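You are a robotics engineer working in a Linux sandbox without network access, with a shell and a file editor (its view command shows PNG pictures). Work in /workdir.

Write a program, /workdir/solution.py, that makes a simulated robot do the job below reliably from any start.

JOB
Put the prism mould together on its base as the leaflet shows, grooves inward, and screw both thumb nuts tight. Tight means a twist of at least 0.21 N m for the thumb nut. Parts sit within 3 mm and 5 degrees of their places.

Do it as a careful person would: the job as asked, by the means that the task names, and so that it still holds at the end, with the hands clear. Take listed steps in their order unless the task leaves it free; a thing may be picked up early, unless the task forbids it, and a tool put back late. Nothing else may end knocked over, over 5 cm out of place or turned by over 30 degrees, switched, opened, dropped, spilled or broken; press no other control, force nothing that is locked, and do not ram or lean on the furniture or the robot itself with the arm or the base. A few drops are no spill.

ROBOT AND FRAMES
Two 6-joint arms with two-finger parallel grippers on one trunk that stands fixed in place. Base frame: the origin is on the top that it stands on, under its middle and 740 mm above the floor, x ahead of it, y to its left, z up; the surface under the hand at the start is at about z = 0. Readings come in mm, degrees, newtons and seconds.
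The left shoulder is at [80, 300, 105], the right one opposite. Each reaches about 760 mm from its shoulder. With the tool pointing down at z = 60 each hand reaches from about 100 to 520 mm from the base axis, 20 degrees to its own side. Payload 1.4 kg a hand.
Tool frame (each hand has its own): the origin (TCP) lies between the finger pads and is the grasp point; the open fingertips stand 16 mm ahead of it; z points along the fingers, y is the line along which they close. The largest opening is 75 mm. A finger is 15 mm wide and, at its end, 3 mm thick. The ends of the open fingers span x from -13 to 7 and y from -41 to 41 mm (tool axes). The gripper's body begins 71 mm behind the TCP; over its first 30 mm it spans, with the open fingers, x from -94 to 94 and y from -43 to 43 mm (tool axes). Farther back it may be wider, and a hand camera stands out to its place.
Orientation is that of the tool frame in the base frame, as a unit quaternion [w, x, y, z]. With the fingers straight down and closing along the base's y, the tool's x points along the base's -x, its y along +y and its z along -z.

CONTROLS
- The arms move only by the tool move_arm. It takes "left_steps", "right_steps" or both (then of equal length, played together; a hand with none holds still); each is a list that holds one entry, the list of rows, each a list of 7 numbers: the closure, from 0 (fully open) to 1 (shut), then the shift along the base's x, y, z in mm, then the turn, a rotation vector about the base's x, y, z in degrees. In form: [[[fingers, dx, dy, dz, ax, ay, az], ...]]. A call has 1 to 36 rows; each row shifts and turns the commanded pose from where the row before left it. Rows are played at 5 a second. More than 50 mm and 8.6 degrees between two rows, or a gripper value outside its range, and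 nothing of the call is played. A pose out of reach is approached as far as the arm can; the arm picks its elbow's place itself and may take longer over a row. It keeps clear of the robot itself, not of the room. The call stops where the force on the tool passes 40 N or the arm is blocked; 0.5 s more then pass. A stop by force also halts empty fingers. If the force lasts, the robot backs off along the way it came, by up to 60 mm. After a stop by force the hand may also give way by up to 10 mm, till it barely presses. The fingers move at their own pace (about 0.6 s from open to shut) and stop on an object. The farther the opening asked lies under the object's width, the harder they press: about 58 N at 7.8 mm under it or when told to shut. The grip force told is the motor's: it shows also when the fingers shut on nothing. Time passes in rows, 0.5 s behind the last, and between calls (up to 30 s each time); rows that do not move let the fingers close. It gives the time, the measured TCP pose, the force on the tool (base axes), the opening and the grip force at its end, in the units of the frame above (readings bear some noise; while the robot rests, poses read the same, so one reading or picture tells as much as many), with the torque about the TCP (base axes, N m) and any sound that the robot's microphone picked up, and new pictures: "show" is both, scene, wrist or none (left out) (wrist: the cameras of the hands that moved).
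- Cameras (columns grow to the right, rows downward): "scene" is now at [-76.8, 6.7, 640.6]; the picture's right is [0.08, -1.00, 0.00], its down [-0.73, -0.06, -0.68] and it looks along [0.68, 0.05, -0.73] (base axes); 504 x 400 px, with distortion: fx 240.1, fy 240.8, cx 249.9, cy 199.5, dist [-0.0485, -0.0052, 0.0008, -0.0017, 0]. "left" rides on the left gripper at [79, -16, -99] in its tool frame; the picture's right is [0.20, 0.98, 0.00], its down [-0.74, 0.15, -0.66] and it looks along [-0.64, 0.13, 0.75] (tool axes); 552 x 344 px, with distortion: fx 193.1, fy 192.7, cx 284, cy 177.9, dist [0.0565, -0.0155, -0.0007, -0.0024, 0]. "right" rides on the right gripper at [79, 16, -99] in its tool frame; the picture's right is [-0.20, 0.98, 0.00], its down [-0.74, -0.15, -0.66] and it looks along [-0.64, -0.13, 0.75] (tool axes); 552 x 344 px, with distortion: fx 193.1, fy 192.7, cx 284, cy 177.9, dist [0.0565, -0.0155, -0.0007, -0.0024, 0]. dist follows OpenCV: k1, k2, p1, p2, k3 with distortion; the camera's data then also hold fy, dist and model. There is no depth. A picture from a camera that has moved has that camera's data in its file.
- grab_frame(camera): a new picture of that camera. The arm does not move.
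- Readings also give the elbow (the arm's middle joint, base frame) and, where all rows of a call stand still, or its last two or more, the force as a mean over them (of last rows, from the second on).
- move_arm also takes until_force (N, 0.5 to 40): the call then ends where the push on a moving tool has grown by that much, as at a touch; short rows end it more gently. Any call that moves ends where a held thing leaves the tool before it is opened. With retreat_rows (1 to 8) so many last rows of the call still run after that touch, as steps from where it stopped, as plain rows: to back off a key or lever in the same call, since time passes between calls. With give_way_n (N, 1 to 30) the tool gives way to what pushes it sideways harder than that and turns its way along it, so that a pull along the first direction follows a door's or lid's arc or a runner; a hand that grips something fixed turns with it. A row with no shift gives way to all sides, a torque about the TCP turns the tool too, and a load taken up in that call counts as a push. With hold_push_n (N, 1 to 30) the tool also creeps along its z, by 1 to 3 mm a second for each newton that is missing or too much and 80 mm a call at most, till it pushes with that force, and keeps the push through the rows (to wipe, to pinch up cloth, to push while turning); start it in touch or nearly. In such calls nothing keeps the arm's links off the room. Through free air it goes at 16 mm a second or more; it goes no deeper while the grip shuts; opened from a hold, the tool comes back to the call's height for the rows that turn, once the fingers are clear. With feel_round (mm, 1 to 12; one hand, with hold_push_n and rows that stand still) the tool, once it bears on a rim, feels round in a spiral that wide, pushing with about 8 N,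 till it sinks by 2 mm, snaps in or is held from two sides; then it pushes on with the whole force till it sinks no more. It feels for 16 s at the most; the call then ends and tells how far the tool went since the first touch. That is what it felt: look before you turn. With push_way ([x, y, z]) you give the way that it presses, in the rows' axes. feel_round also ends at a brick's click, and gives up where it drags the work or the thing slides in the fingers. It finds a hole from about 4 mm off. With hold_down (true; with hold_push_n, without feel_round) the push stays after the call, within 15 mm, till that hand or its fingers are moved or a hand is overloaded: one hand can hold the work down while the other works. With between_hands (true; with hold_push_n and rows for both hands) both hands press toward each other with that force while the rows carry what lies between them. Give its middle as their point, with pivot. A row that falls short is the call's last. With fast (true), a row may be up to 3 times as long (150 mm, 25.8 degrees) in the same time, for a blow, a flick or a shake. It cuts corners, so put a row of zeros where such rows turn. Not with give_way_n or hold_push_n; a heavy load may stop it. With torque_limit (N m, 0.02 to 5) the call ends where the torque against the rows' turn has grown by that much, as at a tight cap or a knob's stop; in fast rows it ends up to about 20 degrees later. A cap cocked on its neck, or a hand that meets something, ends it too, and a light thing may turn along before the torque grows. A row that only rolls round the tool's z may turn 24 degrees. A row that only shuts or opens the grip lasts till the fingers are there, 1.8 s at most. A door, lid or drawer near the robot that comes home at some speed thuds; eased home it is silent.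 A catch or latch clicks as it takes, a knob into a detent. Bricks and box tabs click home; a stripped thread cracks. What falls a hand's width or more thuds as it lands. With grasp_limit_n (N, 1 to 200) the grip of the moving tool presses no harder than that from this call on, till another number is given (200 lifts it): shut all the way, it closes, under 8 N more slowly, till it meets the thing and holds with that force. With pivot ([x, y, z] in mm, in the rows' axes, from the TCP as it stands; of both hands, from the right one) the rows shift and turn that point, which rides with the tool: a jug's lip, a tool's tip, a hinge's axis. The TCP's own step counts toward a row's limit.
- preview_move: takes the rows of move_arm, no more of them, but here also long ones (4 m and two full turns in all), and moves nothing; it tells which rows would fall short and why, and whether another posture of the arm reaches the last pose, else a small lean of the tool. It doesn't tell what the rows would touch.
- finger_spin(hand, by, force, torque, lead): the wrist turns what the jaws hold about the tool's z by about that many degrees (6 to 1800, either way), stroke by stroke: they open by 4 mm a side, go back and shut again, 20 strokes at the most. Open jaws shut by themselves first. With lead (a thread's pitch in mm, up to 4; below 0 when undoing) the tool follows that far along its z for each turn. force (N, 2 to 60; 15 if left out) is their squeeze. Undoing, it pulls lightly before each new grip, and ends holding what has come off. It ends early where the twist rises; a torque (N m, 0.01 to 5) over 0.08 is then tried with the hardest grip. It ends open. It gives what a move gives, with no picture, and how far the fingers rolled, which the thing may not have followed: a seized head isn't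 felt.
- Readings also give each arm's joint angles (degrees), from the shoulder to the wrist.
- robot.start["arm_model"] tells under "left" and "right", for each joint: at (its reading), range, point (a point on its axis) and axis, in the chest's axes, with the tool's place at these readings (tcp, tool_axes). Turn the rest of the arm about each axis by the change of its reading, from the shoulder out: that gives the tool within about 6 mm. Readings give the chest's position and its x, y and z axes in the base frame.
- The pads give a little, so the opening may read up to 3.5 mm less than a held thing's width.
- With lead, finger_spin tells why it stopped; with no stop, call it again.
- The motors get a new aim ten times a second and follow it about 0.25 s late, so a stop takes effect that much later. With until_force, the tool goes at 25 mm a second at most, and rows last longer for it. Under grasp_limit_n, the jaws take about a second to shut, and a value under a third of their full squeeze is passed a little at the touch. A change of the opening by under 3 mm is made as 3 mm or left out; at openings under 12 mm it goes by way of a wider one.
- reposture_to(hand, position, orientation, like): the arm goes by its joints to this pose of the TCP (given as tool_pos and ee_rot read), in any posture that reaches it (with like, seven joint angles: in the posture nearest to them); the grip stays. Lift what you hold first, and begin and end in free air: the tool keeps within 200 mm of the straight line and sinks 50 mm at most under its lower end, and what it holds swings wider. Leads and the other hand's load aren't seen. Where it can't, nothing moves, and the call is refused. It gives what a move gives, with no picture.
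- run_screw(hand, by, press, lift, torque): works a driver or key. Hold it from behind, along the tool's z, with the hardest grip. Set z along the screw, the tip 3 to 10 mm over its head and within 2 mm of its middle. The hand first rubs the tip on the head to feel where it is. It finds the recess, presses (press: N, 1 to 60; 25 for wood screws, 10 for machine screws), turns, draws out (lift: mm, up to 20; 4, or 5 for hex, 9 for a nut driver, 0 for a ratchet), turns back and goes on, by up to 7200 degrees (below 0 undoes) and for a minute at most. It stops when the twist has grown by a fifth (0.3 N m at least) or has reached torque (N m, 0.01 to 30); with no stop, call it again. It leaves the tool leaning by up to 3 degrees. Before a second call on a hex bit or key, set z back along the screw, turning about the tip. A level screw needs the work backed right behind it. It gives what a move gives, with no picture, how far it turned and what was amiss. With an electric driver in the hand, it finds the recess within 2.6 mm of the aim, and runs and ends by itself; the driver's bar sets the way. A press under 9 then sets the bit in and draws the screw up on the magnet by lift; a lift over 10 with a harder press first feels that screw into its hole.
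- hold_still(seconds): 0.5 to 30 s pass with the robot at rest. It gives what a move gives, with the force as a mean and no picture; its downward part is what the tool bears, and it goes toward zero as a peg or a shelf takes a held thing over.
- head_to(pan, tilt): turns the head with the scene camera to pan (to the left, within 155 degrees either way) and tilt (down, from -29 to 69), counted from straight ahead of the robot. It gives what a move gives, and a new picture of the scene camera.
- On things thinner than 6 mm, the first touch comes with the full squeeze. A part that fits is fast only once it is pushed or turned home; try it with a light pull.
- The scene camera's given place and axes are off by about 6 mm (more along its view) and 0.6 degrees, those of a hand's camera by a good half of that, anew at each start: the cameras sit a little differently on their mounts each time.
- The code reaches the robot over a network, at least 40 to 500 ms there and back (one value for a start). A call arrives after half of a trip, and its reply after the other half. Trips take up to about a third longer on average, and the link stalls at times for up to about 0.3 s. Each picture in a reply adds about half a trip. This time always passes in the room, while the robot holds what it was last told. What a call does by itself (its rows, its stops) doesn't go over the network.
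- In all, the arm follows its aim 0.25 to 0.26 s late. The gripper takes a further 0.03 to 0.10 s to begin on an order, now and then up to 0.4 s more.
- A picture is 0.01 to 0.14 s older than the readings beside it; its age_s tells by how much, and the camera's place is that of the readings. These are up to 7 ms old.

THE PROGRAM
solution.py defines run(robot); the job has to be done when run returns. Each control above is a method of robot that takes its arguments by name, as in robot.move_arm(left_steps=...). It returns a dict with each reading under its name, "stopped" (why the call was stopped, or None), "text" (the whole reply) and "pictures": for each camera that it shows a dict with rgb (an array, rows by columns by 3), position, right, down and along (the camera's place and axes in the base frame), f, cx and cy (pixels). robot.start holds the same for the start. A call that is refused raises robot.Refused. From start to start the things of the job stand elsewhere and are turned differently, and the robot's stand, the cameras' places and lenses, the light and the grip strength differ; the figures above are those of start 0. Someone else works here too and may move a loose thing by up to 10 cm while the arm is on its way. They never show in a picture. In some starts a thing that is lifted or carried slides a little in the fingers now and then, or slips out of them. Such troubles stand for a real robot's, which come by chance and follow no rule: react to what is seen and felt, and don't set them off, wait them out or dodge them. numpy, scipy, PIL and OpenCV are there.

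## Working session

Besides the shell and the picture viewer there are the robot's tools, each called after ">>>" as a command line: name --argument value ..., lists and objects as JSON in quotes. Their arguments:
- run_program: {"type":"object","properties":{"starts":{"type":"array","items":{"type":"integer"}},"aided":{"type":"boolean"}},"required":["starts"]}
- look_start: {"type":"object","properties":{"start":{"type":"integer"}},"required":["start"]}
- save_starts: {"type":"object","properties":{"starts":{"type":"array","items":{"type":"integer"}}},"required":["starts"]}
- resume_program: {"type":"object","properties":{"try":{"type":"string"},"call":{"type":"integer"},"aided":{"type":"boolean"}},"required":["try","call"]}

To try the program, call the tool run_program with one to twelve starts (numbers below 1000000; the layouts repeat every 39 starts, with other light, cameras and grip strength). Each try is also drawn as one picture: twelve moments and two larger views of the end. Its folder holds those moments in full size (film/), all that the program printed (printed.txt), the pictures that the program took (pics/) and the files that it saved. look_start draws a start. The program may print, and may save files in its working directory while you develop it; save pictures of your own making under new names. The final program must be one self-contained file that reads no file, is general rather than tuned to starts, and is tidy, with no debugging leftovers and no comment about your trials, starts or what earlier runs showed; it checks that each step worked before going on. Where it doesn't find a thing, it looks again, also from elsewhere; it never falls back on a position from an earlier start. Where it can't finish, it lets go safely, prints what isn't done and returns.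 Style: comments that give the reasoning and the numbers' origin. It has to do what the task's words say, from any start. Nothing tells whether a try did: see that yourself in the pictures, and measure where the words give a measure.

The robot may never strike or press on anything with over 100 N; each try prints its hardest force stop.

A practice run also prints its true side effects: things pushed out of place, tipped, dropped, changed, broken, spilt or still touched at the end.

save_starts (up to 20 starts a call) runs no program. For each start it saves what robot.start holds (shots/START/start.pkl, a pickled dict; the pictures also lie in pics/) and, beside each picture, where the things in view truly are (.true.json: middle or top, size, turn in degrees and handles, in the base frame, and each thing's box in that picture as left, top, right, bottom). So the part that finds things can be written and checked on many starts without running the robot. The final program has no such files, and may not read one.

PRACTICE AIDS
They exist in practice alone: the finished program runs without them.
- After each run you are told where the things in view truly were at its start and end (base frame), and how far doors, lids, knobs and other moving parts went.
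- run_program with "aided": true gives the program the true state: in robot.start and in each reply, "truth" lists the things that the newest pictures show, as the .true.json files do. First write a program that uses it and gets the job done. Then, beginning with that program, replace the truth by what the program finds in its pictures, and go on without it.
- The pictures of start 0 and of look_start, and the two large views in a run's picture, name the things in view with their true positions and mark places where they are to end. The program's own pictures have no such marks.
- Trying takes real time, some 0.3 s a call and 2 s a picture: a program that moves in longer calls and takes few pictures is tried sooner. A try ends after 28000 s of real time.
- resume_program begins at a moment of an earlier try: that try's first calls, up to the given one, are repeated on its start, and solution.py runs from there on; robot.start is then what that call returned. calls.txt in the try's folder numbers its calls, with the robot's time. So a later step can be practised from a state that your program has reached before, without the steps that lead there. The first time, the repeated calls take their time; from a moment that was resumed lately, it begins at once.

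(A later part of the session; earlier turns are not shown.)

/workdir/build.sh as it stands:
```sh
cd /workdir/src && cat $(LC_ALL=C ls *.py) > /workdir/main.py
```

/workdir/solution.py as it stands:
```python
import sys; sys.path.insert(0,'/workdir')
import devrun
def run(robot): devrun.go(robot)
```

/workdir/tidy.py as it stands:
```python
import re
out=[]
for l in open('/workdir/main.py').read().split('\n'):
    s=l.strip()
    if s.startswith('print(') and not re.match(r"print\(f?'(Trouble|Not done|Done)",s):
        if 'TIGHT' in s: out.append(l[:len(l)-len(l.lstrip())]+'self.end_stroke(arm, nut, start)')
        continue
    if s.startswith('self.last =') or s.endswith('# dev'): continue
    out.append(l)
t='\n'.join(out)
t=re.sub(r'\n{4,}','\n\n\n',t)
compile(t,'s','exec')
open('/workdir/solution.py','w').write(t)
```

```bash
cd /workdir; for s in 83 84; do n=$(grep -n "Trouble" runs/033_start$s/dev.txt | head -1 | cut -d: -f1); sed -n $((n-3)),$((n+7))p runs/033_start$s/dev.txt | cut -c1-150; echo; done; grep -B14 TIGHT runs/033_start85/dev.txt | cut -c1-120 | tail -48
```

```text
choose right collar 0 0.027810271430957063 0.015464617236076844
      jolt collar [16.52 13.32  0.01  0.    0.    1.72] -13.8 -9.5
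    [75 c315 t646 r] [ 0.8 -0.1 -0.3  0.1 -0.2  0.1] | n61:0.79 n64:0.87 c50:0.17 F105:0.85
Trouble: the collar is not where it was expected
found base [310.04  54.58   0.  ] -2.2 tilt [0. 0.]
found nut [ 284.41 -311.99    3.99] 0.1 tilt [-0.  0.]
found nut [ 284.78 -376.48    3.99] 0.1 tilt [0. 0.]
found collar [ 336.65 -201.53    4.  ] 0.1 tilt [-0. -0.]
    [76 c320 t659 l] [ 0.   0.4 -0.3  0.2 -0.1 -0. ] | b266:0.84 p68:0.70 p89:0.71 w39:0.49 w105:0.54 w141:0.74 h662:0.88 c55:0.88 F102:0.83
    [77 c323 t672 r] [-0.9 -0.7 -1.1 -0.6  0.   0.1] | b223:0.83 p86:0.69 p110:0.76 w39:0.17 w109:0.44 w141:0.81 h675:0.85 c23:0.87 F105:0.78
    [78 c325 t678 r] [ 0.3  0.3 -0.6  0.1  0.  -0. ] | n43:0.88 c46:0.88 F105:0.89

choose left nut 0 1093.0160543301884 43.070832207540995
choose right nut 0 0.03534501053779599 1.2777012136738048
    [87 c323 t735 r] [ 0.6 -0.2 -0.2 -0.  -0.1  0. ] | n58:0.00 n59:0.83 F105:0.86
Trouble: the nut is not where it was expected
found base [316.81  43.48   0.  ] 1.9 tilt [ 0. -0.]
found nut [ 348.42 -380.89    3.99] 0.0 tilt [0. 0.]
found nut [ 288.   -385.45    4.  ] 0.1 tilt [-0.  0.]
    [88 c328 t748 l] [ 0.1  0.3 -0.3  0.1 -0.1 -0. ] | b239:0.84 p73:0.68 p74:0.73 w37:0.61 w110:0.46 w152:0.78 h662:0.87 c60:0.87 c19:0.82 F105:0.84
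    [89 c331 t762 r] [ 0.1 -0.1 -0.3 -0.2 -0.  -0.1] | b239:0.86 p92:0.69 p90:0.74 w10:0.71 w40:0.43 w112:0.34 w140:0.84 h662:0.86 c27:0.87 c61:0.85 F
    [90 c333 t769 r] [ 0.6  0.1 -0.4  0.1 -0.   0. ] | n48:0.71 n63:0.85 F105:0.90
hunt nut 13.1 None

    twist 0.02 [ 0.52 -0.1   0.16 -1.08  1.1   1.92] -93.8 26.1
    twist 0.01 [ 0.56  0.03  0.05 -0.98  1.14  2.06] -97.5 26.1
    twist 0.0 [ 0.43 -0.16  0.21 -1.04  1.08  1.53] -101.9 26.1
    twist 0.0 [ 0.6  -0.13  0.19 -1.08  1.1   1.97] -105.4 26.1
    twist 0.02 [ 0.52 -0.27  0.39 -1.27  1.16  1.63] -109.7 26.1
TIGHT left 219.98820689634576
--
    twist 0.23 [-0.76 -1.85  2.26  1.38 -0.96  2.05] 68.1 25.1
    twist 0.23 [-0.73 -1.82  2.23  1.4  -0.92  2.03] 67.0 25.1
    twist 0.25 [-0.82 -1.93  2.35  1.39 -0.96  2.51] 66.3 25.1
    twist 0.3 [-0.72 -1.93  2.34  1.4  -0.84  2.63] 65.3 25.1
    twist 0.31 [-0.69 -1.99  2.38  1.38 -0.77  2.84] 64.4 25.1
    twist 0.33 [-0.74 -2.    2.39  1.42 -0.2   2.95] 63.3 25.1
    twist 0.38 [-0.74 -2.04  2.43  1.39 -0.8   3.08] 62.3 25.1
    twist 0.34 [-0.74 -2.    2.4   1.42 -0.16  3.06] 61.2 25.1
    twist 0.38 [-0.71 -1.95  2.35  1.43 -0.73  2.93] 59.9 25.1
    twist 0.41 [-0.79 -2.    2.4   1.43  0.52  3.19] 59.0 25.1
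    twist 0.42 [-0.81 -1.91  2.33  1.49 -0.83  3.17] 57.9 25.1
    twist 0.44 [-0.85 -1.86  2.29  1.56 -0.83  3.28] 56.9 25.1
    twist 0.43 [-0.86 -1.99  2.41  1.53 -0.8   3.9 ] 56.4 25.1
    twist 0.48 [-0.9  -2.05  2.47  1.46 -0.17  3.79] 55.2 25.1
TIGHT left 56.98614604733129
--
    twist 0.27 [ 0.52  1.13  0.04 -2.29  0.28 -2.33] 25.2 25.0
    twist 0.3 [ 0.56 -0.88  2.39 -2.24 -0.86 -2.81] 25.8 25.0
    twist 0.29 [ 0.58 -0.71  2.18 -2.01 -0.77 -2.9 ] 26.8 25.0
    twist 0.32 [ 0.56  1.51  1.93 -1.9   0.33 -3.12] 27.7 25.0
    twist 0.31 [ 0.55  1.25 -0.07 -2.23 -0.17 -2.6 ] 29.4 25.0
    twist 0.35 [ 0.54  1.33  2.19 -2.18  0.34 -3.07] 30.0 25.0
    twist 0.38 [ 0.53  1.45  2.03 -2.04 -0.25 -3.24] 30.9 25.0
    twist 0.4 [ 0.58  1.58 -0.49 -1.89 -0.2  -3.12] 32.2 25.0
    twist 0.36 [ 0.55  1.31 -0.13 -2.24  0.32 -2.92] 33.5 25.0
    twist 0.35 [ 0.59  1.35  2.13 -2.16 -0.15 -3.61] 33.9 25.0
    twist 0.4 [ 0.57  1.39 -0.27 -2.08  0.36 -3.09] 35.6 25.0
    twist 0.42 [ 0.58  1.18 -0.   -2.35  0.38 -3.04] 36.8 25.0
    twist 0.42 [ 0.57  0.27  2.25 -2.2   0.38 -3.59] 37.3 25.0
    twist 0.48 [ 0.58  1.46  2.02 -2.05  0.39 -3.82] 38.2 25.0
TIGHT right 151.7451290426983
    [131 c671 t1436 l] [ 0.5  0.3  0.3 -0.1 -0.   0.2] | b99:0.83 p123:0.77 w24:0.69 w40:0.80 w52:0.53 w33:0.50 h337:0.8
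    [132 c674 t1442 l] [ 0.2  0.1  0.2  0.  -0.   0.1] | b108:0.81 p126:0.77 w23:0.77 w43:0.60 w56:0.50 w36:0.40 h355:0.
  stroke 33 nut 81.76051313630182 off [ -0.61  -0.17 -17.8 ]
  closed 26.2 59.1
    twist 0.12 [-0.17 -1.88  2.5   1.01 -0.02  1.48] 107.6 25.9
    twist -0.04 [-0.19 -2.09  2.61  0.9   1.09  1.27] 103.4 25.4
    twist 0.26 [-0.12 -2.34  2.83  0.87  1.18  2.3 ] 100.7 25.0
    twist 0.35 [-0.05 -2.23  2.71  1.04  1.2   2.67] 99.8 25.0
    twist 0.49 [-0.19 -2.06  2.56  1.29  1.15  3.04] 98.9 25.0
TIGHT left 11.2204531858129
```

```bash
cd /workdir && sh build.sh && python tidy.py && wc -l solution.py && sed -n 1,420p solution.py
```

```text
1981 solution.py
"""Assembles the prism mould: end plates, walls, hopper, collars, thumb nuts (the leaflet's order).

The parts fit with about 1.5 mm of lead-in, while the arms' readings are off by several
millimetres and degrees. So one Kalman filter holds the errors of both arms and cameras and the
pose of every part, and each picture corrects it by matching the parts' edges. All moves are
planned in that corrected frame. Units are mm and degrees throughout.
"""
import itertools
from collections import namedtuple
from functools import partial

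import cv2
import numpy as np
from scipy.optimize import linear_sum_assignment
from scipy.spatial import ConvexHull
from scipy.spatial.transform import Rotation

RAD = np.pi / 180
inv = np.linalg.inv
norm = np.linalg.norm


class Trouble(Exception):
    """A step has not worked; the message says what was seen or felt."""


# ---------------------------------------------------------------------------- rigid motions

def turn(vector):
    """Rotation matrix (or a stack of them) of a rotation vector in degrees."""
    return Rotation.from_rotvec(np.array(vector, float), degrees=True).as_matrix()


def turn_vector(matrix):
    return Rotation.from_matrix(matrix).as_rotvec(degrees=True)


def pose(position=(0, 0, 0), rotation=np.eye(3)):
    T = np.eye(4)
    T[:3, :3], T[:3, 3] = rotation, position
    return T


def upright(x=0.0, y=0.0, z=0.0, yaw=0.0):
    return pose((x, y, z), turn((0, 0, yaw)))


def yaw_of(T):
    return np.arctan2(T[1, 0], T[0, 0]) / RAD


def carry(T, points):
    return np.asarray(points) @ T[:3, :3].T + T[:3, 3]


def nudge(T, step):
    """T shifted by step[:3] and turned about its own origin by step[3:], in its parent's axes."""
    return pose(T[:3, 3] + step[:3], turn(step[3:]) @ T[:3, :3])


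def step_between(A, B):
    """The step for which nudge(A, step) is B."""
    return np.r_[B[:3, 3] - A[:3, 3], turn_vector(B[:3, :3] @ A[:3, :3].T)]


def lifted(T, height):
    return upright(z=height) @ T


def twist_map(origin, axes=np.eye(3)):
    """Maps a small step about `origin`, in `axes`, to the same motion about the world's origin."""
    return np.block([[axes, np.cross(origin, axes.T).T * RAD], [np.zeros((3, 3)), axes]])


def corners(xs, ys, zs):
    return np.array(list(itertools.product(xs, ys, zs)), float)


FINGERS_DOWN = pose(rotation=np.diag([-1.0, 1.0, -1.0]))


# ---------------------------------------------------------------------------- the parts' shapes
# Sizes were measured by fitting these edges to hand-camera pictures. Each part's origin is the
# middle of its underside.

BASE_SIZE = 107.5, 135.0        # half its length and width
BASE_TOP = 10.0         # thickness of the base plate
FENCE_TOP = 20.0        # top of the holders that take the end plates
WALL_HEIGHT = 40.0      # of walls and end plates alike
STUD_Y, STUD_TOP = 118.0, 102.0
PLATE_Y = 86.0          # middle of the holders' slots
GROOVES = (-75.0, -25.0, 25.0, 75.0)
HOPPER_HEIGHT, EAR_HEIGHT = 28.0, 8.0
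COLLAR_HEIGHT, NUT_HEIGHT = 24.0, 16.0
THREAD, PITCH = 8.0, 1.25       # a nut slides down the stud's plain tip and has this far left to be screwed
TRAY_FLOOR = 4.0

# How a picture changes across an edge, going into the part: (brighter, greener, bluer).
ANY, BRIGHTER, DARKER = (0, 0, 0), (1, 0, 0), (-1, 0, 0)
LESS_GREEN, BLUER = (0, -1, 0), (0, 0, 1)
UP, NONE = (0, 0, 1), (0, 0, 0)


class Shape:
    """A part as points along its visible edges, and as boxes that hide what lies behind them."""
    SPACING = 2.0

    def __init__(self, slack):
        self._rows, self.boxes = [], []
        self.slack = slack      # how far its edges may seem off, as their chamfers catch the light

    def line(self, a, b, change=ANY, inward=NONE, face=NONE, radius=0.0):
        """An edge seen only from the side of `face`; with a radius, a cylinder's outline."""
        a, b = np.array(a, float), np.array(b, float)
        n = max(1, int(round(norm(b - a) / self.SPACING)))
        edge = self._rows[-1][-1] + 1 if self._rows else 0
        for u in (np.arange(n) + 0.5) / n:
            self._rows.append([*(a + u * (b - a)), *((b - a) / n), *inward, *face, *change, radius, edge])

    def rim(self, points, z, change, skip=()):
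        """The edges of a level face that lies to the left of the closed chain `points`."""
        points = np.c_[points, np.full(len(points), z)]
        for i, (a, b) in enumerate(zip(points, np.roll(points, -1, 0))):
            if i not in skip:
                self.line(a, b, change, np.cross(UP, b - a) / norm(b - a), UP)

    def rectangle(self, xs, ys, z, change, hole=False, skip=()):
        (x0, x1), (y0, y1) = sorted(xs), sorted(ys)
        self.rim([(x0, y0), (x1, y0), (x1, y1), (x0, y1)][::-1 if hole else 1], z, change, skip)

    def circle(self, y, z, radius, change, hole=False, sides=12, skip=()):
        angles = np.arange(sides) * 2 * np.pi / sides * (-1 if hole else 1)
        radius *= 2 / (1 + np.cos(np.pi / sides))       # the chords straddle the circle
        self.rim(np.c_[radius * np.cos(angles), y + radius * np.sin(angles)], z, change, skip)

    def hoop(self, z, radius, face=NONE):
        """A round edge about the z axis, with no change expected across it."""
        points = turn(np.outer(np.arange(17) * 22.5, UP)) @ (1.01 * radius, 0, z)
            self.line(a, b, face=face)

    def foot(self, x, y, z=0.0):
        """The lower edges of a block with half sizes x and y."""
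        for s in (1, -1):
            self.line((-x, s * y, z), (x, s * y, z), face=(0, s, 0))
            self.line((s * x, -y, z), (s * x, y, z), face=(s, 0, 0))

    def cylinder(self, y, z0, z1, radius):
        for r in (radius, -radius):
            self.line((0, y, z0), (0, y, z1), radius=r)

    def solid(self, xs, ys, zs):
        self.boxes.append(np.sort(np.array([xs, ys, zs], float).T, 0))

    def round_solid(self, z0, z1, radius):
        for a in (25 * RAD, 45 * RAD, 65 * RAD):
            x, y = radius * np.cos(a), radius * np.sin(a)
            self.solid((-x, x), (-y, y), (z0, z1))

    def finish(self, period=180, lying=np.eye(4)):
        """`period` is the turn after which it looks the same from above, when it has the pose `lying`."""
        rows, self.period = np.array(self._rows), period
        self.point, self.change = carry(lying, rows[:, :3]), rows[:, 12:15]
        self.along, self.inward, self.face = (rows[:, i:i + 3] @ lying[:3, :3].T for i in (3, 6, 9))
        self.radius, self.edge = rows[:, 15], rows[:, 16].astype(int)
        self.boxes = np.sort(carry(lying, np.reshape(self.boxes, (-1, 2, 3))), 1)
        self.top = np.flatnonzero(self.point[:, 2] == self.point[0, 2])      # the rim of the face drawn first
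        return self


def base_shape():
    s = Shape(0.2)
    s.rectangle((-107.1, 107.1), (-134.3, 134.3), BASE_TOP, LESS_GREEN)
    s.solid((-107.5, 107.5), (-135, 135), (0, BASE_TOP))
    for v in (1, -1):
        s.cylinder(v * STUD_Y, 12, 74, 4.0)
        s.cylinder(v * STUD_Y, 84, 100.5, 3.85)
        s.circle(v * STUD_Y, 102.4, 3.0, ANY, sides=8)
        s.solid((-2.8, 2.8), (v * STUD_Y - 2.8, v * STUD_Y + 2.8), (BASE_TOP, STUD_TOP))
        for u in (1, -1):       # a holder: inner fence, outer fence, end stop
            s.rectangle((u * 83.6, u * 103.2), (v * 73.55, v * 78.15), FENCE_TOP, BRIGHTER)
            s.rectangle((u * 70.1, u * 103.2), (v * 94.0, v * 98.5), FENCE_TOP, BRIGHTER)
            s.rectangle((u * 96.9, u * 101.6), (v * 79.5, v * 93), FENCE_TOP, BRIGHTER, skip=(0, 2))
            for x, ys in ((84, (73, 79)), (70.5, (93, 99.5)), (96, (79, 93))):
                s.solid((u * x, u * 103.5), (v * ys[0], v * ys[1]), (BASE_TOP, FENCE_TOP))
    return s.finish()


def plate_shape():
    """The grooves are on the -y side, 11 wide and 4 deep, and flare out at the top."""
    s = Shape(0.22)
    top = [(94.8, 5.85), (-94.8, 5.85), (-94.8, -6)]
    for x in GROOVES:
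        top += [(x - 6.8, -6), (x - 6.8, -1.75), (x + 6.8, -1.75), (x + 6.8, -6)]
    s.rim(top + [(94.8, -6)], WALL_HEIGHT, BRIGHTER, skip=range(3, 19, 2))
    for x, u in itertools.product(GROOVES, (1, -1)):    # a flare that faces the camera is as bright as the top
        for half, z, face in ((6.9, WALL_HEIGHT, u), (5.5, WALL_HEIGHT - 1.6, -u)):
            s.line((x + u * half, -6, z), (x + u * half, -2, z), BRIGHTER, (u, 0, 0), (face, 0, 0))
    s.solid((-95, 95), (-2, 6), (0, WALL_HEIGHT))
    s.line((-95, 6, 0), (95, 6, 0), face=(0, 1, 0))
    lands = np.r_[-95, np.add.outer(GROOVES, (-5.4, 5.4)).ravel(), 95].reshape(-1, 2)
    for x0, x1 in lands:
        s.solid((x0, x1), (-6, 0), (0, WALL_HEIGHT - 2.5))
        s.line((x0, -6, 0), (x1, -6, 0), face=(0, -1, 0))
        for x in (x0, x1):
            s.line((x, -6, 2), (x, -6, 36), face=(0, -1, 0))
    for x in (-95, 95):
        s.line((x, 6, 2), (x, 6, 38), face=(0, 1, 0))
    return s.finish()


def wall_shape():
    s = Shape(0.35)
    s.rectangle((-82.7, 82.7), (-4.25, 4.25), WALL_HEIGHT, BRIGHTER)
    s.foot(83.5, 5)
    for x, y, _ in corners((-83.5, 83.5), (-5, 5), [0]):
        s.line((x, y, 2), (x, y, 38))
    s.solid((-83.5, 83.5), (-5, 5), (0, WALL_HEIGHT))
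    return s.finish()


def fallen_bar_shape(length, thickness, chamfer, grooves=()):
    """A wall or plate on its side, with its top toward +y."""
    s, x, y = Shape(0.35), length / 2, WALL_HEIGHT / 2
    s.rectangle((chamfer - x, x - chamfer), (chamfer - y, y - chamfer), thickness, BRIGHTER)
    s.foot(x, y)
    for side in np.add.outer(grooves, (-5.5, 5.5)).ravel():
        s.line((side, 2 - y, thickness), (side, y - 2, thickness))
    s.solid((-x, x), (-y, y), (0, thickness))
    return s.finish()


def hopper_shape():
    """A frame of 5 mm walls with two dividers along y, and an ear for each stud."""
    s = Shape(0.12)
    s.rectangle((-75, 75), (-85, 85), HOPPER_HEIGHT, BLUER)
    for xs in ((-70, -27.5), (-22.5, 22.5), (27.5, 70)):
        s.rectangle(xs, (-80, 80), HOPPER_HEIGHT, BLUER, hole=True)
    for v in (1, -1):
        s.solid((v * 70, v * 75), (-85, 85), (0, HOPPER_HEIGHT))
        s.solid((v * 22.5, v * 27.5), (-85, 85), (0, HOPPER_HEIGHT))
        s.solid((-75, 75), (v * 80, v * 85), (0, HOPPER_HEIGHT))
        s.solid((-13, 13), (v * 85, v * 130), (0, EAR_HEIGHT))
        s.circle(v * STUD_Y, EAR_HEIGHT, 4.65, BLUER, hole=True, sides=10)
        s.circle(v * STUD_Y, EAR_HEIGHT, 14, BLUER, skip=range(7, 11) if v > 0 else range(1, 5))
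        s.line((v * 75, -85, 0), (v * 75, 85, 0), BLUER, (0, 0, 1), (v, 0, 0))
        for u in (1, -1):
            s.line((u * 13, v * 86, EAR_HEIGHT), (u * 13, v * 110, EAR_HEIGHT), BLUER, (-u, 0, 0), UP)
            s.line((u * 13, v * 85, 0), (u * 75, v * 85, 0), BLUER, (0, 0, 1), (0, v, 0))
    return s.finish()


def ring_shape(radius, bore, height, hub=0.0):
    """A collar, or a nut, whose wide head stands on a hub that can't be seen from above."""
    s = Shape(0.15)
    s.circle(0, height, radius, BRIGHTER, sides=16)
    s.circle(0, height, bore, BRIGHTER, hole=True, sides=10)
    if not hub:
        s.cylinder(0, 1, height - 1, radius)
    for a in np.arange(16) * 22.5:
        out, side, up = turn((0, 0, a)).T
        s.line(radius * (0.99 * out - 0.2 * side) + hub * up, radius * (0.99 * out + 0.2 * side) + hub * up, face=out)
    s.round_solid(hub, height, radius)
    return s.finish(1)


def toppled_ring_shape(kind, period, bore, *steps):
    """A ring that lies on its side or head. Each step is a cylinder: lower end, upper end, radius."""
    s = Shape(0.15)
    s.hoop(0, bore, (0, 0, -1))
    s.hoop(steps[-1][1], bore, UP)
    for z0, z1, radius in steps:
        s.hoop(z0, radius)
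        s.hoop(z1, radius)
        s.cylinder(0, z0, z1, radius)
        s.round_solid(z0, z1, radius)
    return s.finish(period, TOPPLED[kind])


# The other ways in which a dropped part can come to lie, each with the part's own frame in the level one.
TOPPLED = {
    'fallen wall': pose((0, -20, 5), turn((-90, 0, 0))),
    'supine plate': pose((0, -20, 6), turn((-90, 0, 0))),       # grooves up
    'prone plate': pose((0, -20, 6), turn((-90, 0, 0))) @ upright(yaw=180),
    'fallen collar': pose((-12, 0, 11), turn((0, 90, 0))),
    'fallen nut': pose((-10.6, 0, 13.8), turn((0, 90, 0))),
    'upturned nut': pose((0, 0, NUT_HEIGHT), turn((0, 180, 0))),
}
NUT_STEPS = (0, 5.15, 7.2), (5.15, NUT_HEIGHT, 13.8)
SHAPES = {
    'base': base_shape(), 'plate': plate_shape(), 'wall': wall_shape(), 'hopper': hopper_shape(),
    'collar': ring_shape(11.0, 4.55, COLLAR_HEIGHT), 'nut': ring_shape(13.8, 4.2, NUT_HEIGHT, 5.15),
    'fallen wall': fallen_bar_shape(167, 10, 0.75),
    'supine plate': fallen_bar_shape(190, 12, 0.2, GROOVES), 'prone plate': fallen_bar_shape(190, 12, 0.2),
    'fallen collar': toppled_ring_shape('fallen collar', 180, 4.55, (0, COLLAR_HEIGHT, 11.0)),
    'fallen nut': toppled_ring_shape('fallen nut', 360, 4.2, *NUT_STEPS),
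    'upturned nut': toppled_ring_shape('upturned nut', 1, 4.2, *NUT_STEPS),
}


def role(kind):
    """A fallen wall is a wall all the same."""
    return kind.split()[-1]


# A finger is a wedge. In tool axes, with y counted outward from its pad: the chain of its outer
# front edge from the tip back, and the edge of the pad that lies away from the camera.
FINGER_FRONT = np.array([(6.35, 3.03, 13.42), (6.63, 7.5, -12.37), (6.8, 24.98, -54.55), (6.35, 25.22, -61.87)])
FINGER_BACK = np.array([(-8.18, -0.34, 11.34), (-56.4, 2.63, -42.4)])
FINGER_TIP = np.array([8.17, -0.31, 14.53])
FULL_OPENING = 75.0
HEEL = corners((-94, -60), (-45, 45), (-47, -70))       # behind the fingers, where the camera can't see it


def finger_shape(camera_side):
    """The outline of the fully open fingers; it shows the filter where the camera sits."""
    s = Shape(0.0)
    for v in (1, -1):
        tip, *front, back0, back1 = (np.vstack([FINGER_TIP, FINGER_FRONT, FINGER_BACK])
                                     + (0, FULL_OPENING / 2, 0)) * (1, v, 1)
        for a, b in list(zip(front, front[1:]))[:3 if v == camera_side else 2]:
            s.line(a + 0.1 * (b - a), a + 0.87 * (b - a), DARKER, (0, -v, 0))
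        s.line(back0 + 0.05 * (back1 - back0), back0 + 0.7 * (back1 - back0), DARKER, (0, v, 0))
        s.line(tip, front[0], DARKER, (0, 0, -1))
    return s.finish()


def gripper_pieces(opening):
    """Convex pieces that enclose the fingers, their carriages and the gripper's body."""
    w = opening / 2
    pieces = [corners((-94, -6), (-45, 45), (-70, -95)), corners((-70, 7), (-w - 26, w + 26), (-61, -72))]
    for v in (1, -1):
        tip, knee, shoulder, root = (corners((7, back), (v * w, v * (w + thick)), [z]) for back, thick, z in
                                     ((-8, 3, 16), (-29, 7.5, -12), (-66, 25, -54), (-70, 25, -62)))
        pieces += [np.vstack([tip, knee]), np.vstack([knee, shoulder, root])]
    return pieces


# ---------------------------------------------------------------------------- the filter

class Belief:
    """Mean and covariance of everything that is not known exactly."""

    def __init__(self):
        self.x, self.P = np.zeros(0), np.zeros((0, 0))

    def add(self, sigmas):
        n, k = len(self.x), len(sigmas)
        self.x, self.P = np.r_[self.x, np.zeros(k)], np.pad(self.P, (0, k))
        self.loosen(slice(n, n + k), sigmas)
        return slice(n, n + k)

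    def loosen(self, slot, sigmas, keep=1.0):
        """Keeps that share of what is known about `slot` and adds new doubt."""
        self.x[slot] *= keep
        self.P[slot, :] *= keep
        self.P[:, slot] *= keep
        self.P[slot, slot] += np.diag(np.square(sigmas))

    def posterior(self, H, weight, value):
        """Mean and covariance if H @ (x - self.x) were measured as `value`."""
        HW = H.T * weight
        P = np.linalg.solve(np.eye(len(self.x)) + self.P @ (HW @ H), self.P)
        return self.x + P @ (HW @ value), (P + P.T) / 2


class Thing:
    """A part or camera with an uncertain pose in its parent: the world (None), a hand or the base."""

    def __init__(self, belief, kind, anchor, sigmas, parent=None, shape=None):
        self.belief, self.kind, self.anchor, self.parent = belief, kind, anchor, parent
        self.own_shape = shape
        self.slot = belief.add(sigmas)
        self.match, self.marks = 0.0, 0     # how well and with how many points the last picture showed it

    def frame(self, x):
        """Its pose in the world for state x, and how that moves with x (as a twist at the origin)."""
        above, G = self.parent.frame(x) if self.parent else (np.eye(4), np.zeros((6, len(x))))
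        T = above @ nudge(self.anchor, x[self.slot])
        G[:, self.slot] += twist_map(T[:3, 3], above[:3, :3])
        return T, G

    @property
    def pose(self):
        return self.frame(self.belief.x)[0]

    @property
    def shape(self):
        return self.own_shape or SHAPES[self.kind]

    @property
    def enough(self):
        """The share of its edges that a picture must show. Less will do in a hand, which feels that it is there."""
        return 0.3 if isinstance(self.parent, Arm) else 0.45

    @property
    def local(self):
        return nudge(self.anchor, self.belief.x[self.slot])

    def put(self, anchor, sigmas, parent=None):
        """Forgets the old pose for a new one."""
        self.anchor, self.parent = anchor, parent
        self.belief.loosen(self.slot, sigmas, keep=0)

    def hand_over(self, parent, sigmas):
        """Lets it ride with a new parent from here on, keeping what is known of their relation."""
        b = self.belief
        T, G = self.frame(b.x)
        above, G_above = parent.frame(b.x) if parent else (np.eye(4), 0)
        F = np.eye(len(b.x))
        F[self.slot] = inv(twist_map(T[:3, 3], above[:3, :3])) @ (G - G_above)
        b.P, b.x[self.slot] = F @ b.P @ F.T, 0
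        self.anchor, self.parent = inv(above) @ T, parent
        b.loosen(self.slot, sigmas)

    def loosen_along(self, way):
        """Adds doubt of one sigma along that vector, in its parent's axes."""
        step = np.r_[way, 0, 0, 0]
        self.belief.P[self.slot, self.slot] += np.outer(step, step)
```

```bash
cd /workdir && sed -n 420,860p solution.py
```

```text
    def constrain(self, local, sigmas):
        """Tells the filter that contact holds it at this pose in its parent, to within `sigmas`."""
        b = self.belief
        b.x, b.P = b.posterior(np.eye(len(b.x))[self.slot], np.power(sigmas, -2.0), step_between(self.local, local))


# ---------------------------------------------------------------------------- matching edges

def hidden_by(boxes, eye, points):
    """Which points lie behind one of the boxes (shrunk a little, so that their own edges show)."""
    rays = points - eye
    rays = 1 / np.where(np.abs(rays) < 1e-9, 1e-9, rays)[:, None]
    t0, t1 = (boxes[:, 0] + 0.45 - eye) * rays, (boxes[:, 1] - 0.45 - eye) * rays
    enter, leave = np.minimum(t0, t1).max(2), np.maximum(t0, t1).min(2)
    return ((enter < leave) & (enter < 1) & (leave > 0)).any(1)


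def channels_of(rgb):
    r, g, b = cv2.split(cv2.GaussianBlur(rgb.astype(np.float32), (0, 0), 0.5))
    return np.dstack([(r + g + b) / 3, 2 * g - r - b, b - r])


def edge_strength(gradient, change, other=0.35):
    """The expected change counts in full; any other change counts less, since light varies."""
    size = norm(gradient, axis=-1)
    return np.where(change.any(-1), np.maximum((gradient * change).sum(-1), other * size), size)


class EdgeMaps(dict):
    """By (sector, *change): a map, 0 to 1, of the edges whose normal points into that sixteenth of the circle."""

    def __init__(self, channels, blocked, other=0.35):
        smooth = cv2.GaussianBlur(channels, (0, 0), 0.8)
        self.du, self.dv, self.blocked = cv2.Sobel(smooth, -1, 1, 0) / 4, cv2.Sobel(smooth, -1, 0, 1) / 4, blocked
        self.other = other

    def __missing__(self, key):
        sector, *change = key
        c, s = np.float32([np.cos(sector * np.pi / 8), np.sin(sector * np.pi / 8)])
        across, along = c * self.du + s * self.dv, c * self.dv - s * self.du
        clear = np.maximum(edge_strength(across, np.float32(change), self.other) - norm(along, axis=2), 0)
        self[key] = cv2.dilate(clear ** 2 / (clear ** 2 + 50) * (self.blocked == 0), np.ones((3, 3)))
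        return self[key]


def sectors(normals):
    return np.round(np.arctan2(normals[:, 1], normals[:, 0]) / (np.pi / 8)).astype(int) % 16


class Marks:
    """The edge points that a picture should show: owner, edge, world point, pixel, normal, change."""

    def __init__(self, **columns):
        self.__dict__.update(columns)

    def __len__(self):
        return len(self.owner)

    def only(self, which):
        return Marks(**{name: column[which] for name, column in vars(self).items()})


Fit = namedtuple('Fit', 'x P marks trust score')


def merit(fit, least=0.72):
    """How well a fit shows that the thing is there at all. A search can match up to 70 % of the edges by chance."""
    surplus = (fit.trust - 0.5).sum()
    return surplus if len(fit.trust) >= 25 and (fit.trust.mean() > least or surplus > 50) else 0.0


class View:
    """One picture, with the camera that took it and the things that may be in it."""

    def __init__(self, picture, camera, things):
        self.camera, self.things, self.belief = camera, things, camera.belief
        self.focal = np.array([picture['f'], picture['fy']])
        self.centre = np.array([picture['cx'], picture['cy']]) - 0.5    # pixel centres are integers here
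        self.dist = picture['dist']
        self.rgb = picture['rgb']
        self.channels = channels_of(self.rgb)
        self.blocked = np.zeros(self.rgb.shape[:2], np.uint8)
        self.maps = EdgeMaps(self.channels, self.blocked)

    def project(self, points):
        """Pixels of points in camera axes; those far outside the lens model land off the picture."""
        x, y = np.moveaxis((points[..., :2] / np.maximum(points[..., 2:], 1e-3)).clip(-20, 20), -1, 0)
        k1, k2, p1, p2, _ = self.dist
        r = np.minimum(x * x + y * y, 3.6)
        gain = 1 + r * (k1 + r * k2)
        u, v = x * gain + 2 * p1 * x * y + p2 * (r + 2 * x * x), y * gain + p1 * (r + 2 * y * y) + 2 * p2 * x * y
        return np.stack([u, v], -1) * self.focal + self.centre

    def block(self, points, margin):
        """Leaves out the part of the picture that a convex piece (in camera axes) covers."""
        outline = cv2.convexHull(self.project(points).round().astype(np.int32))
        cv2.fillConvexPoly(self.blocked, outline, 1)
        cv2.polylines(self.blocked, [outline], True, 1, 2 * margin + 1)

    def free(self, pixels):
        height, width = self.blocked.shape
        u, v = np.moveaxis(pixels.round().astype(int), -1, 0)
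        inside = (u > 3) & (u < width - 4) & (v > 4) & (v < height - 4)
        return inside & (self.blocked[v.clip(0, height - 1), u.clip(0, width - 1)] == 0)

    def marks(self, wanted, x, spacing=3.0):
        """The visible edge points of the wanted things for state x, about `spacing` pixels apart."""
        eye = self.camera.frame(x)[0]
        poses = {thing: thing.frame(x)[0] for thing in {*self.things, *wanted}}
        columns = []
        for i, thing in enumerate(wanted):
            s, T = thing.shape, inv(eye) @ poses[thing]
            sight = inv(T)[:3, 3] - s.point
            side = np.cross(s.along, sight)
            side /= norm(side, axis=1, keepdims=True) + 1e-9
            level = np.cross(side, s.along) / norm(s.along, axis=1, keepdims=True)
            sine = np.minimum(np.abs(s.radius) / ((sight * level).sum(1) + 1e-9), 0.99)[:, None]
            point = s.point + s.radius[:, None] * side * np.sqrt(1 - sine ** 2) + np.abs(s.radius)[:, None] * sine * level
            pixel = self.project(carry(T, point))
            along = self.project(carry(T, point + s.along)) - pixel
            length = norm(along, axis=1) + 1e-9
            normal = along[:, ::-1] * (-1, 1) / length[:, None]
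            normal[((self.project(carry(T, point + 0.1 * s.inward)) - pixel) * normal).sum(1) < 0] *= -1
            keep = ~s.face.any(1) | ((s.face * sight).sum(1) > 0.05 * norm(sight, axis=1))
            keep &= np.arange(len(pixel)) * 0.618 % 1 < length / spacing      # thins them out evenly
            if thing.kind != 'fingers':
                keep &= self.free(pixel)
            # Edges against the floor have shadows and mirror images beside them.
            slack = np.hypot(0.2, (s.slack + 0.25 * ~s.change.any(1) * (s.radius == 0)) * self.focal[0] / norm(sight, axis=1))
            columns.append([c[keep] for c in (np.full(len(pixel), i), s.edge + 1000 * i,
                                              carry(poses[thing], point), pixel, normal, s.change, slack)])
        m = Marks(**dict(zip(('owner', 'edge', 'point', 'pixel', 'normal', 'change', 'slack'),
                             map(np.concatenate, zip(*columns)))))
        for thing in self.things:
            back = inv(poses[thing])
            m = m.only(~hidden_by(thing.shape.boxes, carry(back, eye[:3, 3]), carry(back, m.point)))
        return m

    def slopes(self, wanted, m, x):
        """How far each mark moves along its normal, in pixels, per unit of the state."""
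        eye, G_eye = self.camera.frame(x)
        g = np.stack([((self.project(carry(inv(eye), m.point + 0.01 * e)) - m.pixel) * m.normal).sum(1) / 0.01
                      for e in np.eye(3)], 1)
        rows, H = np.c_[g, np.cross(m.point, g) * RAD], np.zeros((len(m), len(x)))
        for i, thing in enumerate(wanted):
            H[m.owner == i] = rows[m.owner == i] @ (thing.frame(x)[1] - G_eye)
        return H

    def edges(self, m, reach):
        """Offsets and strengths of the four clearest edges along each mark's normal."""
        offsets = np.arange(-reach - 1.5, reach + 1.6, 0.5)
        profile = 0
        for k in (-1, 0, 1):
            at = m.pixel[:, None] + offsets[:, None] * m.normal[:, None] + k * (m.normal[:, None, ::-1] * (-1, 1))
            profile += cv2.remap(self.channels, at.astype(np.float32), None, cv2.INTER_CUBIC,
                                 borderMode=cv2.BORDER_REPLICATE) / 3
        g = edge_strength((profile[:, 4:] + profile[:, 3:-1] - profile[:, 1:-3] - profile[:, :-4]) / 3,
                          m.change[:, None])
        before, here, after = g[:, :-2], g[:, 1:-1], g[:, 2:]
        peak = np.where((here > before) & (here >= after) & (here > 2), here, 0)
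        where = offsets[3:-3] + np.clip(0.25 * (before - after) / np.minimum(before - 2 * here + after, -1e-6), -1, 1)
        best = np.argsort(-peak, 1)[:, :4]
        return np.take_along_axis(where, best, 1), np.take_along_axis(peak, best, 1)

    def fit(self, wanted, x, reaches):
        """Pulls the things' edges onto the picture's, from ever closer, starting at state x."""
        b = self.belief
        expected = len(self.marks(wanted, b.x))
        for reach in reaches:
            m = self.marks(wanted, x)
            if not len(m):
                return Fit(b.x, b.P, m, np.zeros(0), 0.0)
            H, start, each = self.slopes(wanted, m, x), x, np.arange(len(m))
            offset, strength = self.edges(m, reach)
            merit = strength ** 2 / (strength ** 2 + 25) * (strength / (strength.max(1, keepdims=True) + 1e-6)) ** 0.7
            for width in (reach / 2, reach / 3, reach / 3.5):
                score = merit * np.exp(-0.5 * ((offset - (H @ (x - start))[:, None]) / width) ** 2)
                pick = score.argmax(1)
                trust = score[each, pick] / (score[each, pick] + 0.1)
                # A point is good to 0.3 px, but a whole edge can be off by its slack, however long it is.
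                weight = trust / (0.3 ** 2 + m.slack ** 2 * np.bincount(m.edge, trust)[m.edge]) / max(1, width) ** 2
                value = offset[each, pick] + H @ (start - b.x)
                x, P = b.posterior(H, weight, value)
        moved = H @ (x - b.x)
        surprise = moved * weight @ (value - moved)     # the squared distance from the belief, in its sigmas
        # A state gains nothing by bringing more edges into sight.
        return Fit(x, P, m, trust, (trust - 0.3).mean() * min(len(m), expected) - 0.25 * surprise)

    def guesses(self, group, count):
        """States to start a fit from: the best of a grid over what is most in doubt. Also that doubt in pixels."""
        b = self.belief
        m = self.marks(group, b.x)
        m = m.only(slice(None, None, 1 + len(m) // 250))
        if len(m) < 8:
            return [b.x], 0.0
        values, vectors = np.linalg.eigh(b.P)
        root = vectors * np.sqrt(np.maximum(values, 0))
        slopes = self.slopes(group, m, b.x) @ root
        ways = np.linalg.svd(slopes, full_matrices=False)[2][:4]
        # Sliding along a bar moves only a few marks, so the spread is taken from those that move most.
        spread = np.percentile(np.abs(slopes @ ways.T), 92, axis=0) + 1e-6
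        if spread.max() < 1.2:
            return [b.x], spread.max()
        pitch = 2.0
        while np.prod(2 * (3 * spread // pitch) + 1) > 12000:
            pitch *= 1.15
        grid = np.array(list(itertools.product(*(np.arange(-n, n + 1) for n in 3 * spread // pitch))))
        grid = grid[norm(grid * pitch / spread, axis=1) < 3.6]
        steps = grid * pitch / spread @ ways @ root.T

        eye, G_eye = self.camera.frame(b.x)
        pivot = m.point.mean(0)
        move = steps @ (inv(twist_map(pivot)) @ (group[0].frame(b.x)[1] - G_eye)).T
        moved = (m.point - pivot) @ turn(move[:, 3:]).transpose(0, 2, 1) + pivot + move[:, None, :3]
        u, v = np.moveaxis(self.project(carry(inv(eye), moved)).round().astype(int), -1, 0)
        u, v = u.clip(0, self.rgb.shape[1] - 1), v.clip(0, self.rgb.shape[0] - 1)
        sector = sectors(m.normal)
        groups, group = np.unique(np.c_[np.where(m.change.any(1), sector, sector % 8), m.change], axis=0, return_inverse=True)
        score = np.zeros(len(steps))
        for k, key in enumerate(groups):
            near = cv2.GaussianBlur(self.maps[tuple(key)], (0, 0), 0.7 * pitch)
            score += near[v[:, group.ravel() == k], u[:, group.ravel() == k]].sum(1)
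        chosen = []
        for _ in range(count):
            chosen.append(score.argmax())
            score[np.abs(grid - grid[chosen[-1]]).max(1) < 2.5] = -1
        return [b.x + steps[k] for k in dict.fromkeys(chosen)], spread.max()

    def best_fit(self, group):
        starts, doubt = self.guesses(group, 5)
        reaches = (8, 5, 3, 2) if doubt > 12 else (5, 3, 2) if doubt > 1.2 else (3, 2)
        best = max((self.fit(group, x, reaches) for x in starts), key=lambda fit: fit.score)
        while doubt > 1.2:      # edges that were out of reach at first may be caught from there
            again = self.fit(group, best.x, reaches)
            if again.score < best.score + 2:
                break
            best = again
        return best

    def face(self, thing):
        """Turns a thing end for end if it fits the picture better that way; gives whether it did."""
        anchor = thing.anchor
        score = self.best_fit([thing]).score
        thing.anchor = anchor @ upright(yaw=180)
        other = self.best_fit([thing]).score
        if other <= score:
            thing.anchor = anchor
        return other > score

    def correct(self, groups, jolts=()):
        """Corrects the belief by the groups of things whose edges are found; gives the things in these.

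        A group moves with its first thing. `jolts` tells, for such things as may have been pushed or
        have slid, by how much that might be.
        """
        b, found = self.belief, []
        x, P = b.x.copy(), b.P.copy()
        # Which edge is which gets settled group by group, best seen first; then all count together.
        for group in sorted(groups, key=lambda g: -len(self.marks(g, x)) * (1 + 3 * (g[0].kind == 'base'))):
            first = group[0]
            fit, jolt = self.best_fit(group), np.zeros(6)
            if first in jolts:
                calm = b.P.copy()
                b.loosen(first.slot, jolts[first])
                other, b.P = self.best_fit(group), calm
                if other.score > fit.score + 3 + 0.02 * len(fit.marks):
                    fit, jolt = other, jolts[first]
            for i, thing in enumerate(group):
                trust = fit.trust[fit.marks.owner == i]
                thing.marks, thing.match = len(trust), trust.sum() / max(len(trust), 1)
            if len(fit.marks) >= 12 and fit.trust.mean() > (0.45 if first.kind == 'fingers' else first.enough):
                found += group
                b.x, b.P = fit.x.copy(), fit.P.copy()
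                P[first.slot, first.slot] += np.diag(np.square(jolt))
        start, b.x, b.P = b.x, x, P
        if found:
            b.x, b.P = self.fit(found, start, (2.5, 2))[:2]
        return found


# ---------------------------------------------------------------------------- finding parts

# A part's top as pictures show it: the change across its rim, the score that its rim gets at least,
# and, as logarithms of ratios to the table's green, its least brightness and its range of red over blue.
Looks = namedtuple('Looks', 'count change score brightness tint')
LOOKS = {
    'base': Looks(1, (0, -2, 0), 0.55, -0.45, (-0.12, 0.12)),
    'hopper': Looks(1, (1, 0, 1), 0.6, -0.6, (-0.9, -0.25)),
    'plate': Looks(2, (0.7, 0, -0.7), 0.7, -0.45, (0.13, 0.4)),
    'wall': Looks(4, (0.7, 0, 0), 0.78, -0.1, (-0.15, 0.13)),
    'nut': Looks(2, (0.5, 0, -0.7), 0.7, -0.5, (0.45, 1.5)),
    'collar': Looks(2, (0.5, 0, 0), 0.8, 0.25, (-0.15, 0.2)),
}
RINGS = 'collar', 'nut'


class Search:
    """Looks all over the table, in one view, for parts whose places are unknown."""
    CELL = 2.0

    def __init__(self, view):
        self.view = view
        self.X, self.Y = np.meshgrid(np.arange(20, 540, self.CELL), np.arange(-560, 580, self.CELL))     # what the arms can reach
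        rgb, free = self.plan(0)
        r, g, b = (rgb[free] + 1.0).T
        self.table = np.median(rgb[free][(g * g > 1.22 * r * b) & (g > 60)], 0)

    def cover(self, things):
        """What a known part fills in the picture is no other part.

        Others may stand on the base, but from as low as a hand its rim would pass for a wall.
        """
        for thing in things:
            for box in thing.shape.boxes[int(thing.kind == 'base' and self.view.camera.parent is None):]:
                self.view.block(carry(inv(self.view.camera.pose) @ thing.pose, corners(*box.T)), 1)

    def explain(self, things):
        """The edges of known parts are no other part's, though one may lie across them."""
        for u, v in self.view.marks(things, self.view.belief.x, spacing=1.0).pixel.round().astype(int):
            self.view.blocked[v - 1:v + 2, u - 1:u + 2] = 1

    def sample(self, points):
        """The picture's colours at a grid of world points, and which of these points are in view."""
        pixels = self.view.project(carry(inv(self.view.camera.pose), points))
        return cv2.remap(self.view.rgb, pixels.astype(np.float32), None, cv2.INTER_LINEAR), self.view.free(pixels)

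    def plan(self, height):
        """The picture as it would be from straight above, if all things were that high."""
        return self.sample(np.dstack([self.X, self.Y, np.full_like(self.X, height)]))

    def compare(self, rgb):
        """Brightness and tint (see LOOKS) of colours, and whether they are about as green as the table."""
        r, g, b = np.moveaxis(np.log((rgb + 1.0) / self.table), -1, 0)
        return (r + g + b) / 3, r - b, (2 * g - r - b > -0.12) & (np.abs(r - b) < 0.3)

    def around(self, shape, T, inset):
        """Compares the colours at a distance inside the rim of a part's top (negative: outside)."""
        return self.compare(self.sample(carry(T, shape.point[shape.top] + inset * shape.inward[shape.top])[None])[0])

    def outlines(self, shape, change, floor=TRAY_FLOOR / 2):
        """Yields the scores and poses at which the rim of a shape's top shows in the plan, best first."""
        rim = shape.top[::1 + len(shape.top) // 70]
        points, reach = shape.point[rim], norm(shape.point[rim, :2], axis=1).max()
        rgb, free = self.plan(points[0, 2] + floor)
        maps, pad = EdgeMaps(channels_of(rgb), ~free, other=0), int(reach / self.CELL) + 2
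        # What is hidden counts as a third of an edge, so a part may be hidden in part but not wholly.
        maps = [np.pad(np.where(free, maps[(sector, *change)], 0.33), pad) for sector in range(16)]
        best, yaws = np.zeros((2, *free.shape))
        for yaw in np.arange(0, shape.period, 5 / reach / RAD):     # steps that move its ends by 5 mm
            R, score = turn((0, 0, yaw)), 0
            for (u, v, _), k in zip(np.round(points @ R.T / self.CELL).astype(int) + pad, sectors(shape.inward[rim] @ R.T)):
                score += maps[k][v:v + free.shape[0], u:u + free.shape[1]]
            yaws[score > best], best = yaw, np.maximum(score, best)
        smooth = cv2.GaussianBlur(best, (0, 0), 1)       # has its peaks in the middle of flat tops
        while True:
            k = np.unravel_index(smooth.argmax(), smooth.shape)
            T = upright(self.X[k], self.Y[k], floor, yaws[k])
            yield best[k] / len(rim), T
            away = np.abs(carry(inv(T), np.dstack([self.X, self.Y, self.X])))[..., :2]
            smooth[(away < np.abs(points[:, :2]).max(0) + 10).all(2)] = 0

    def find(self, kind, least=None):
        """Yields the poses of parts of this kind, the clearest first, on the table or in a tray."""
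        shape, looks = SHAPES[kind], LOOKS[role(kind)]
        for score, T in itertools.islice(self.outlines(shape, looks.change), 25):
            brightness, tint, _ = map(np.median, self.around(shape, T, 2.5))
            beside, _, green = self.around(shape, T, -12)
            if (score > (least or looks.score) and brightness > looks.brightness and looks.tint[0] < tint < looks.tint[1]
                    and np.percentile(beside, 70) < 0.3):        # brighter than that is the leaflet's paper
                yield upright(*T[:2, 3], 0 if kind == 'base' or green.mean() > 0.6 else TRAY_FLOOR, yaw_of(T))

    def leads(self, name):
        """Yields spots where there is something roughly like a dropped part, which is worth a closer look."""
        for kind in {'wall': ['fallen wall'], 'plate': ['prone plate']}.get(name, []) + [name]:
            for T in itertools.islice(self.find(kind, 0.45), 2):
                yield T[:2, 3]

    def candidates(self, name, middle):
        """Yields kinds and poses in which a dropped part may lie near `middle`, on anything up to the studs' tips."""
        looks, reach = LOOKS[name], 140 + SHAPES[name].point[:, :2].max()
        self.X, self.Y = np.meshgrid(*np.add.outer(middle, np.arange(-reach, reach, self.CELL)))
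        for kind in SHAPES:
            if role(kind) == name:
                shape, found = SHAPES[name if name in RINGS else kind], []      # any way up, a ring is about round
                for floor in range(4, 90, 16):
                    for score, T in itertools.islice(self.outlines(shape, looks.change, floor), 3):
                        brightness, tint, _ = map(np.median, self.around(shape, T, 2.5))
                        if brightness > looks.brightness - 0.55 and looks.tint[0] < tint < looks.tint[1]:       # a slope is darker
                            found.append((score, T))
                yaws = range(0, SHAPES[kind].period, 30) if name in RINGS else (0, 180) if kind == 'plate' else [0]
                for (_, T), yaw in itertools.product(sorted(found, key=lambda f: -f[0])[:2 if name in RINGS else 5], yaws):
                    yield kind, T @ upright(yaw=yaw)

    def bare_spots(self):
        """Yields a row of spots between the arms, each with the bare room round it, up to 40 mm.

        Nearer than 120 mm to the mast, the robot won't let a hand go.
        """
        room = self.CELL * cv2.distanceTransform(cv2.medianBlur(np.uint8(self.compare(self.plan(0)[0])[2]), 5), cv2.DIST_L2, 3)
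        room = np.minimum(room, 40)
        for y in range(-100, 101, 20):
            worth = room - 0.3 * np.abs(self.X - 150) - 99 * (self.X < 120) - 99 * (self.Y != y)
            k = np.unravel_index(worth.argmax(), worth.shape)
            yield upright(self.X[k], y), room[k]

# ---------------------------------------------------------------------------- the arms

JOINTS = [0, 1, 3, 4, 5, 6]     # the third of the seven joint readings is a dummy
SHOULDER, ELBOW, WRIST = 1, 2, 3        # pitch joints; the wrist's limit bounds the reach with fingers down
NO_LOAD = np.zeros(3), 0.0      # centre in tool axes, weight in newtons


class Arm:
    """One arm: where its tool truly is, and how to get it to a true pose in spite of its friction."""

    # Per joint, from comparing readings with pictures of the base.
    OFFSET = (0.8, 0.8, 1.2, 3.0, 3.0, 2.5)             # spread of the constant reading errors
    WANDER = np.array([0.05, 0.06, 0.08, 0.12, 0.12, 0.12])      # the part that changes with posture
    FLEX = np.array([0.47, 0.08, 0.02, 0.11, 0.08, 0.11])        # share of its lag that the reading doesn't show
    FRICTION = (0.55, 1.3, 1.1, 0.8, 0.85, 0.65)        # how far a moving joint trails its aim
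    STICTION = np.array([0.15, 0.5, 0.4, 0.4, 0.25, 0.2])       # a shorter step may not break it loose
    COMPLIANCE = np.array([0.7, 0.7, 0.65, 7, 7.5, 7])  # degrees that it yields to a load of 1 N m

    def __init__(self, robot, name, belief):
        self.robot, self.name, self.belief = robot, name, belief
        start = robot.start
        model, chest = start['arm_model'][name], np.array(start['chest position'])
        self.home, self.range = np.array(model['at'])[JOINTS], np.array(model['range'])[JOINTS]
        self.points, self.axes = np.array(model['point'])[JOINTS] + chest, np.array(model['axis'])[JOINTS]
        self.axes /= norm(self.axes, axis=1, keepdims=True)
        self.home_pose = pose(np.array(model['tcp']) + chest, turn(turn_vector(np.array(model['tool_axes']).T)))
        self.side = np.sign(self.points[0, 1])
        self.clockwise = np.sign(self.axes[5] @ self.home_pose[:3, 2])      # the sense of the last joint

        self.offset, self.shift = belief.add(self.OFFSET), belief.add((10, 10, 8))
        self.sag, self.flex = belief.add((0.4, 0.4, 0.4)), belief.add((0.05, 0.02, 0.02, 0.03, 0.03, 0.03))
        self.wander = belief.add(self.WANDER)

        self.reading = self.aim = self.read_joints(start)
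        self.joints, self.lag = self.reading, np.zeros(6)
```

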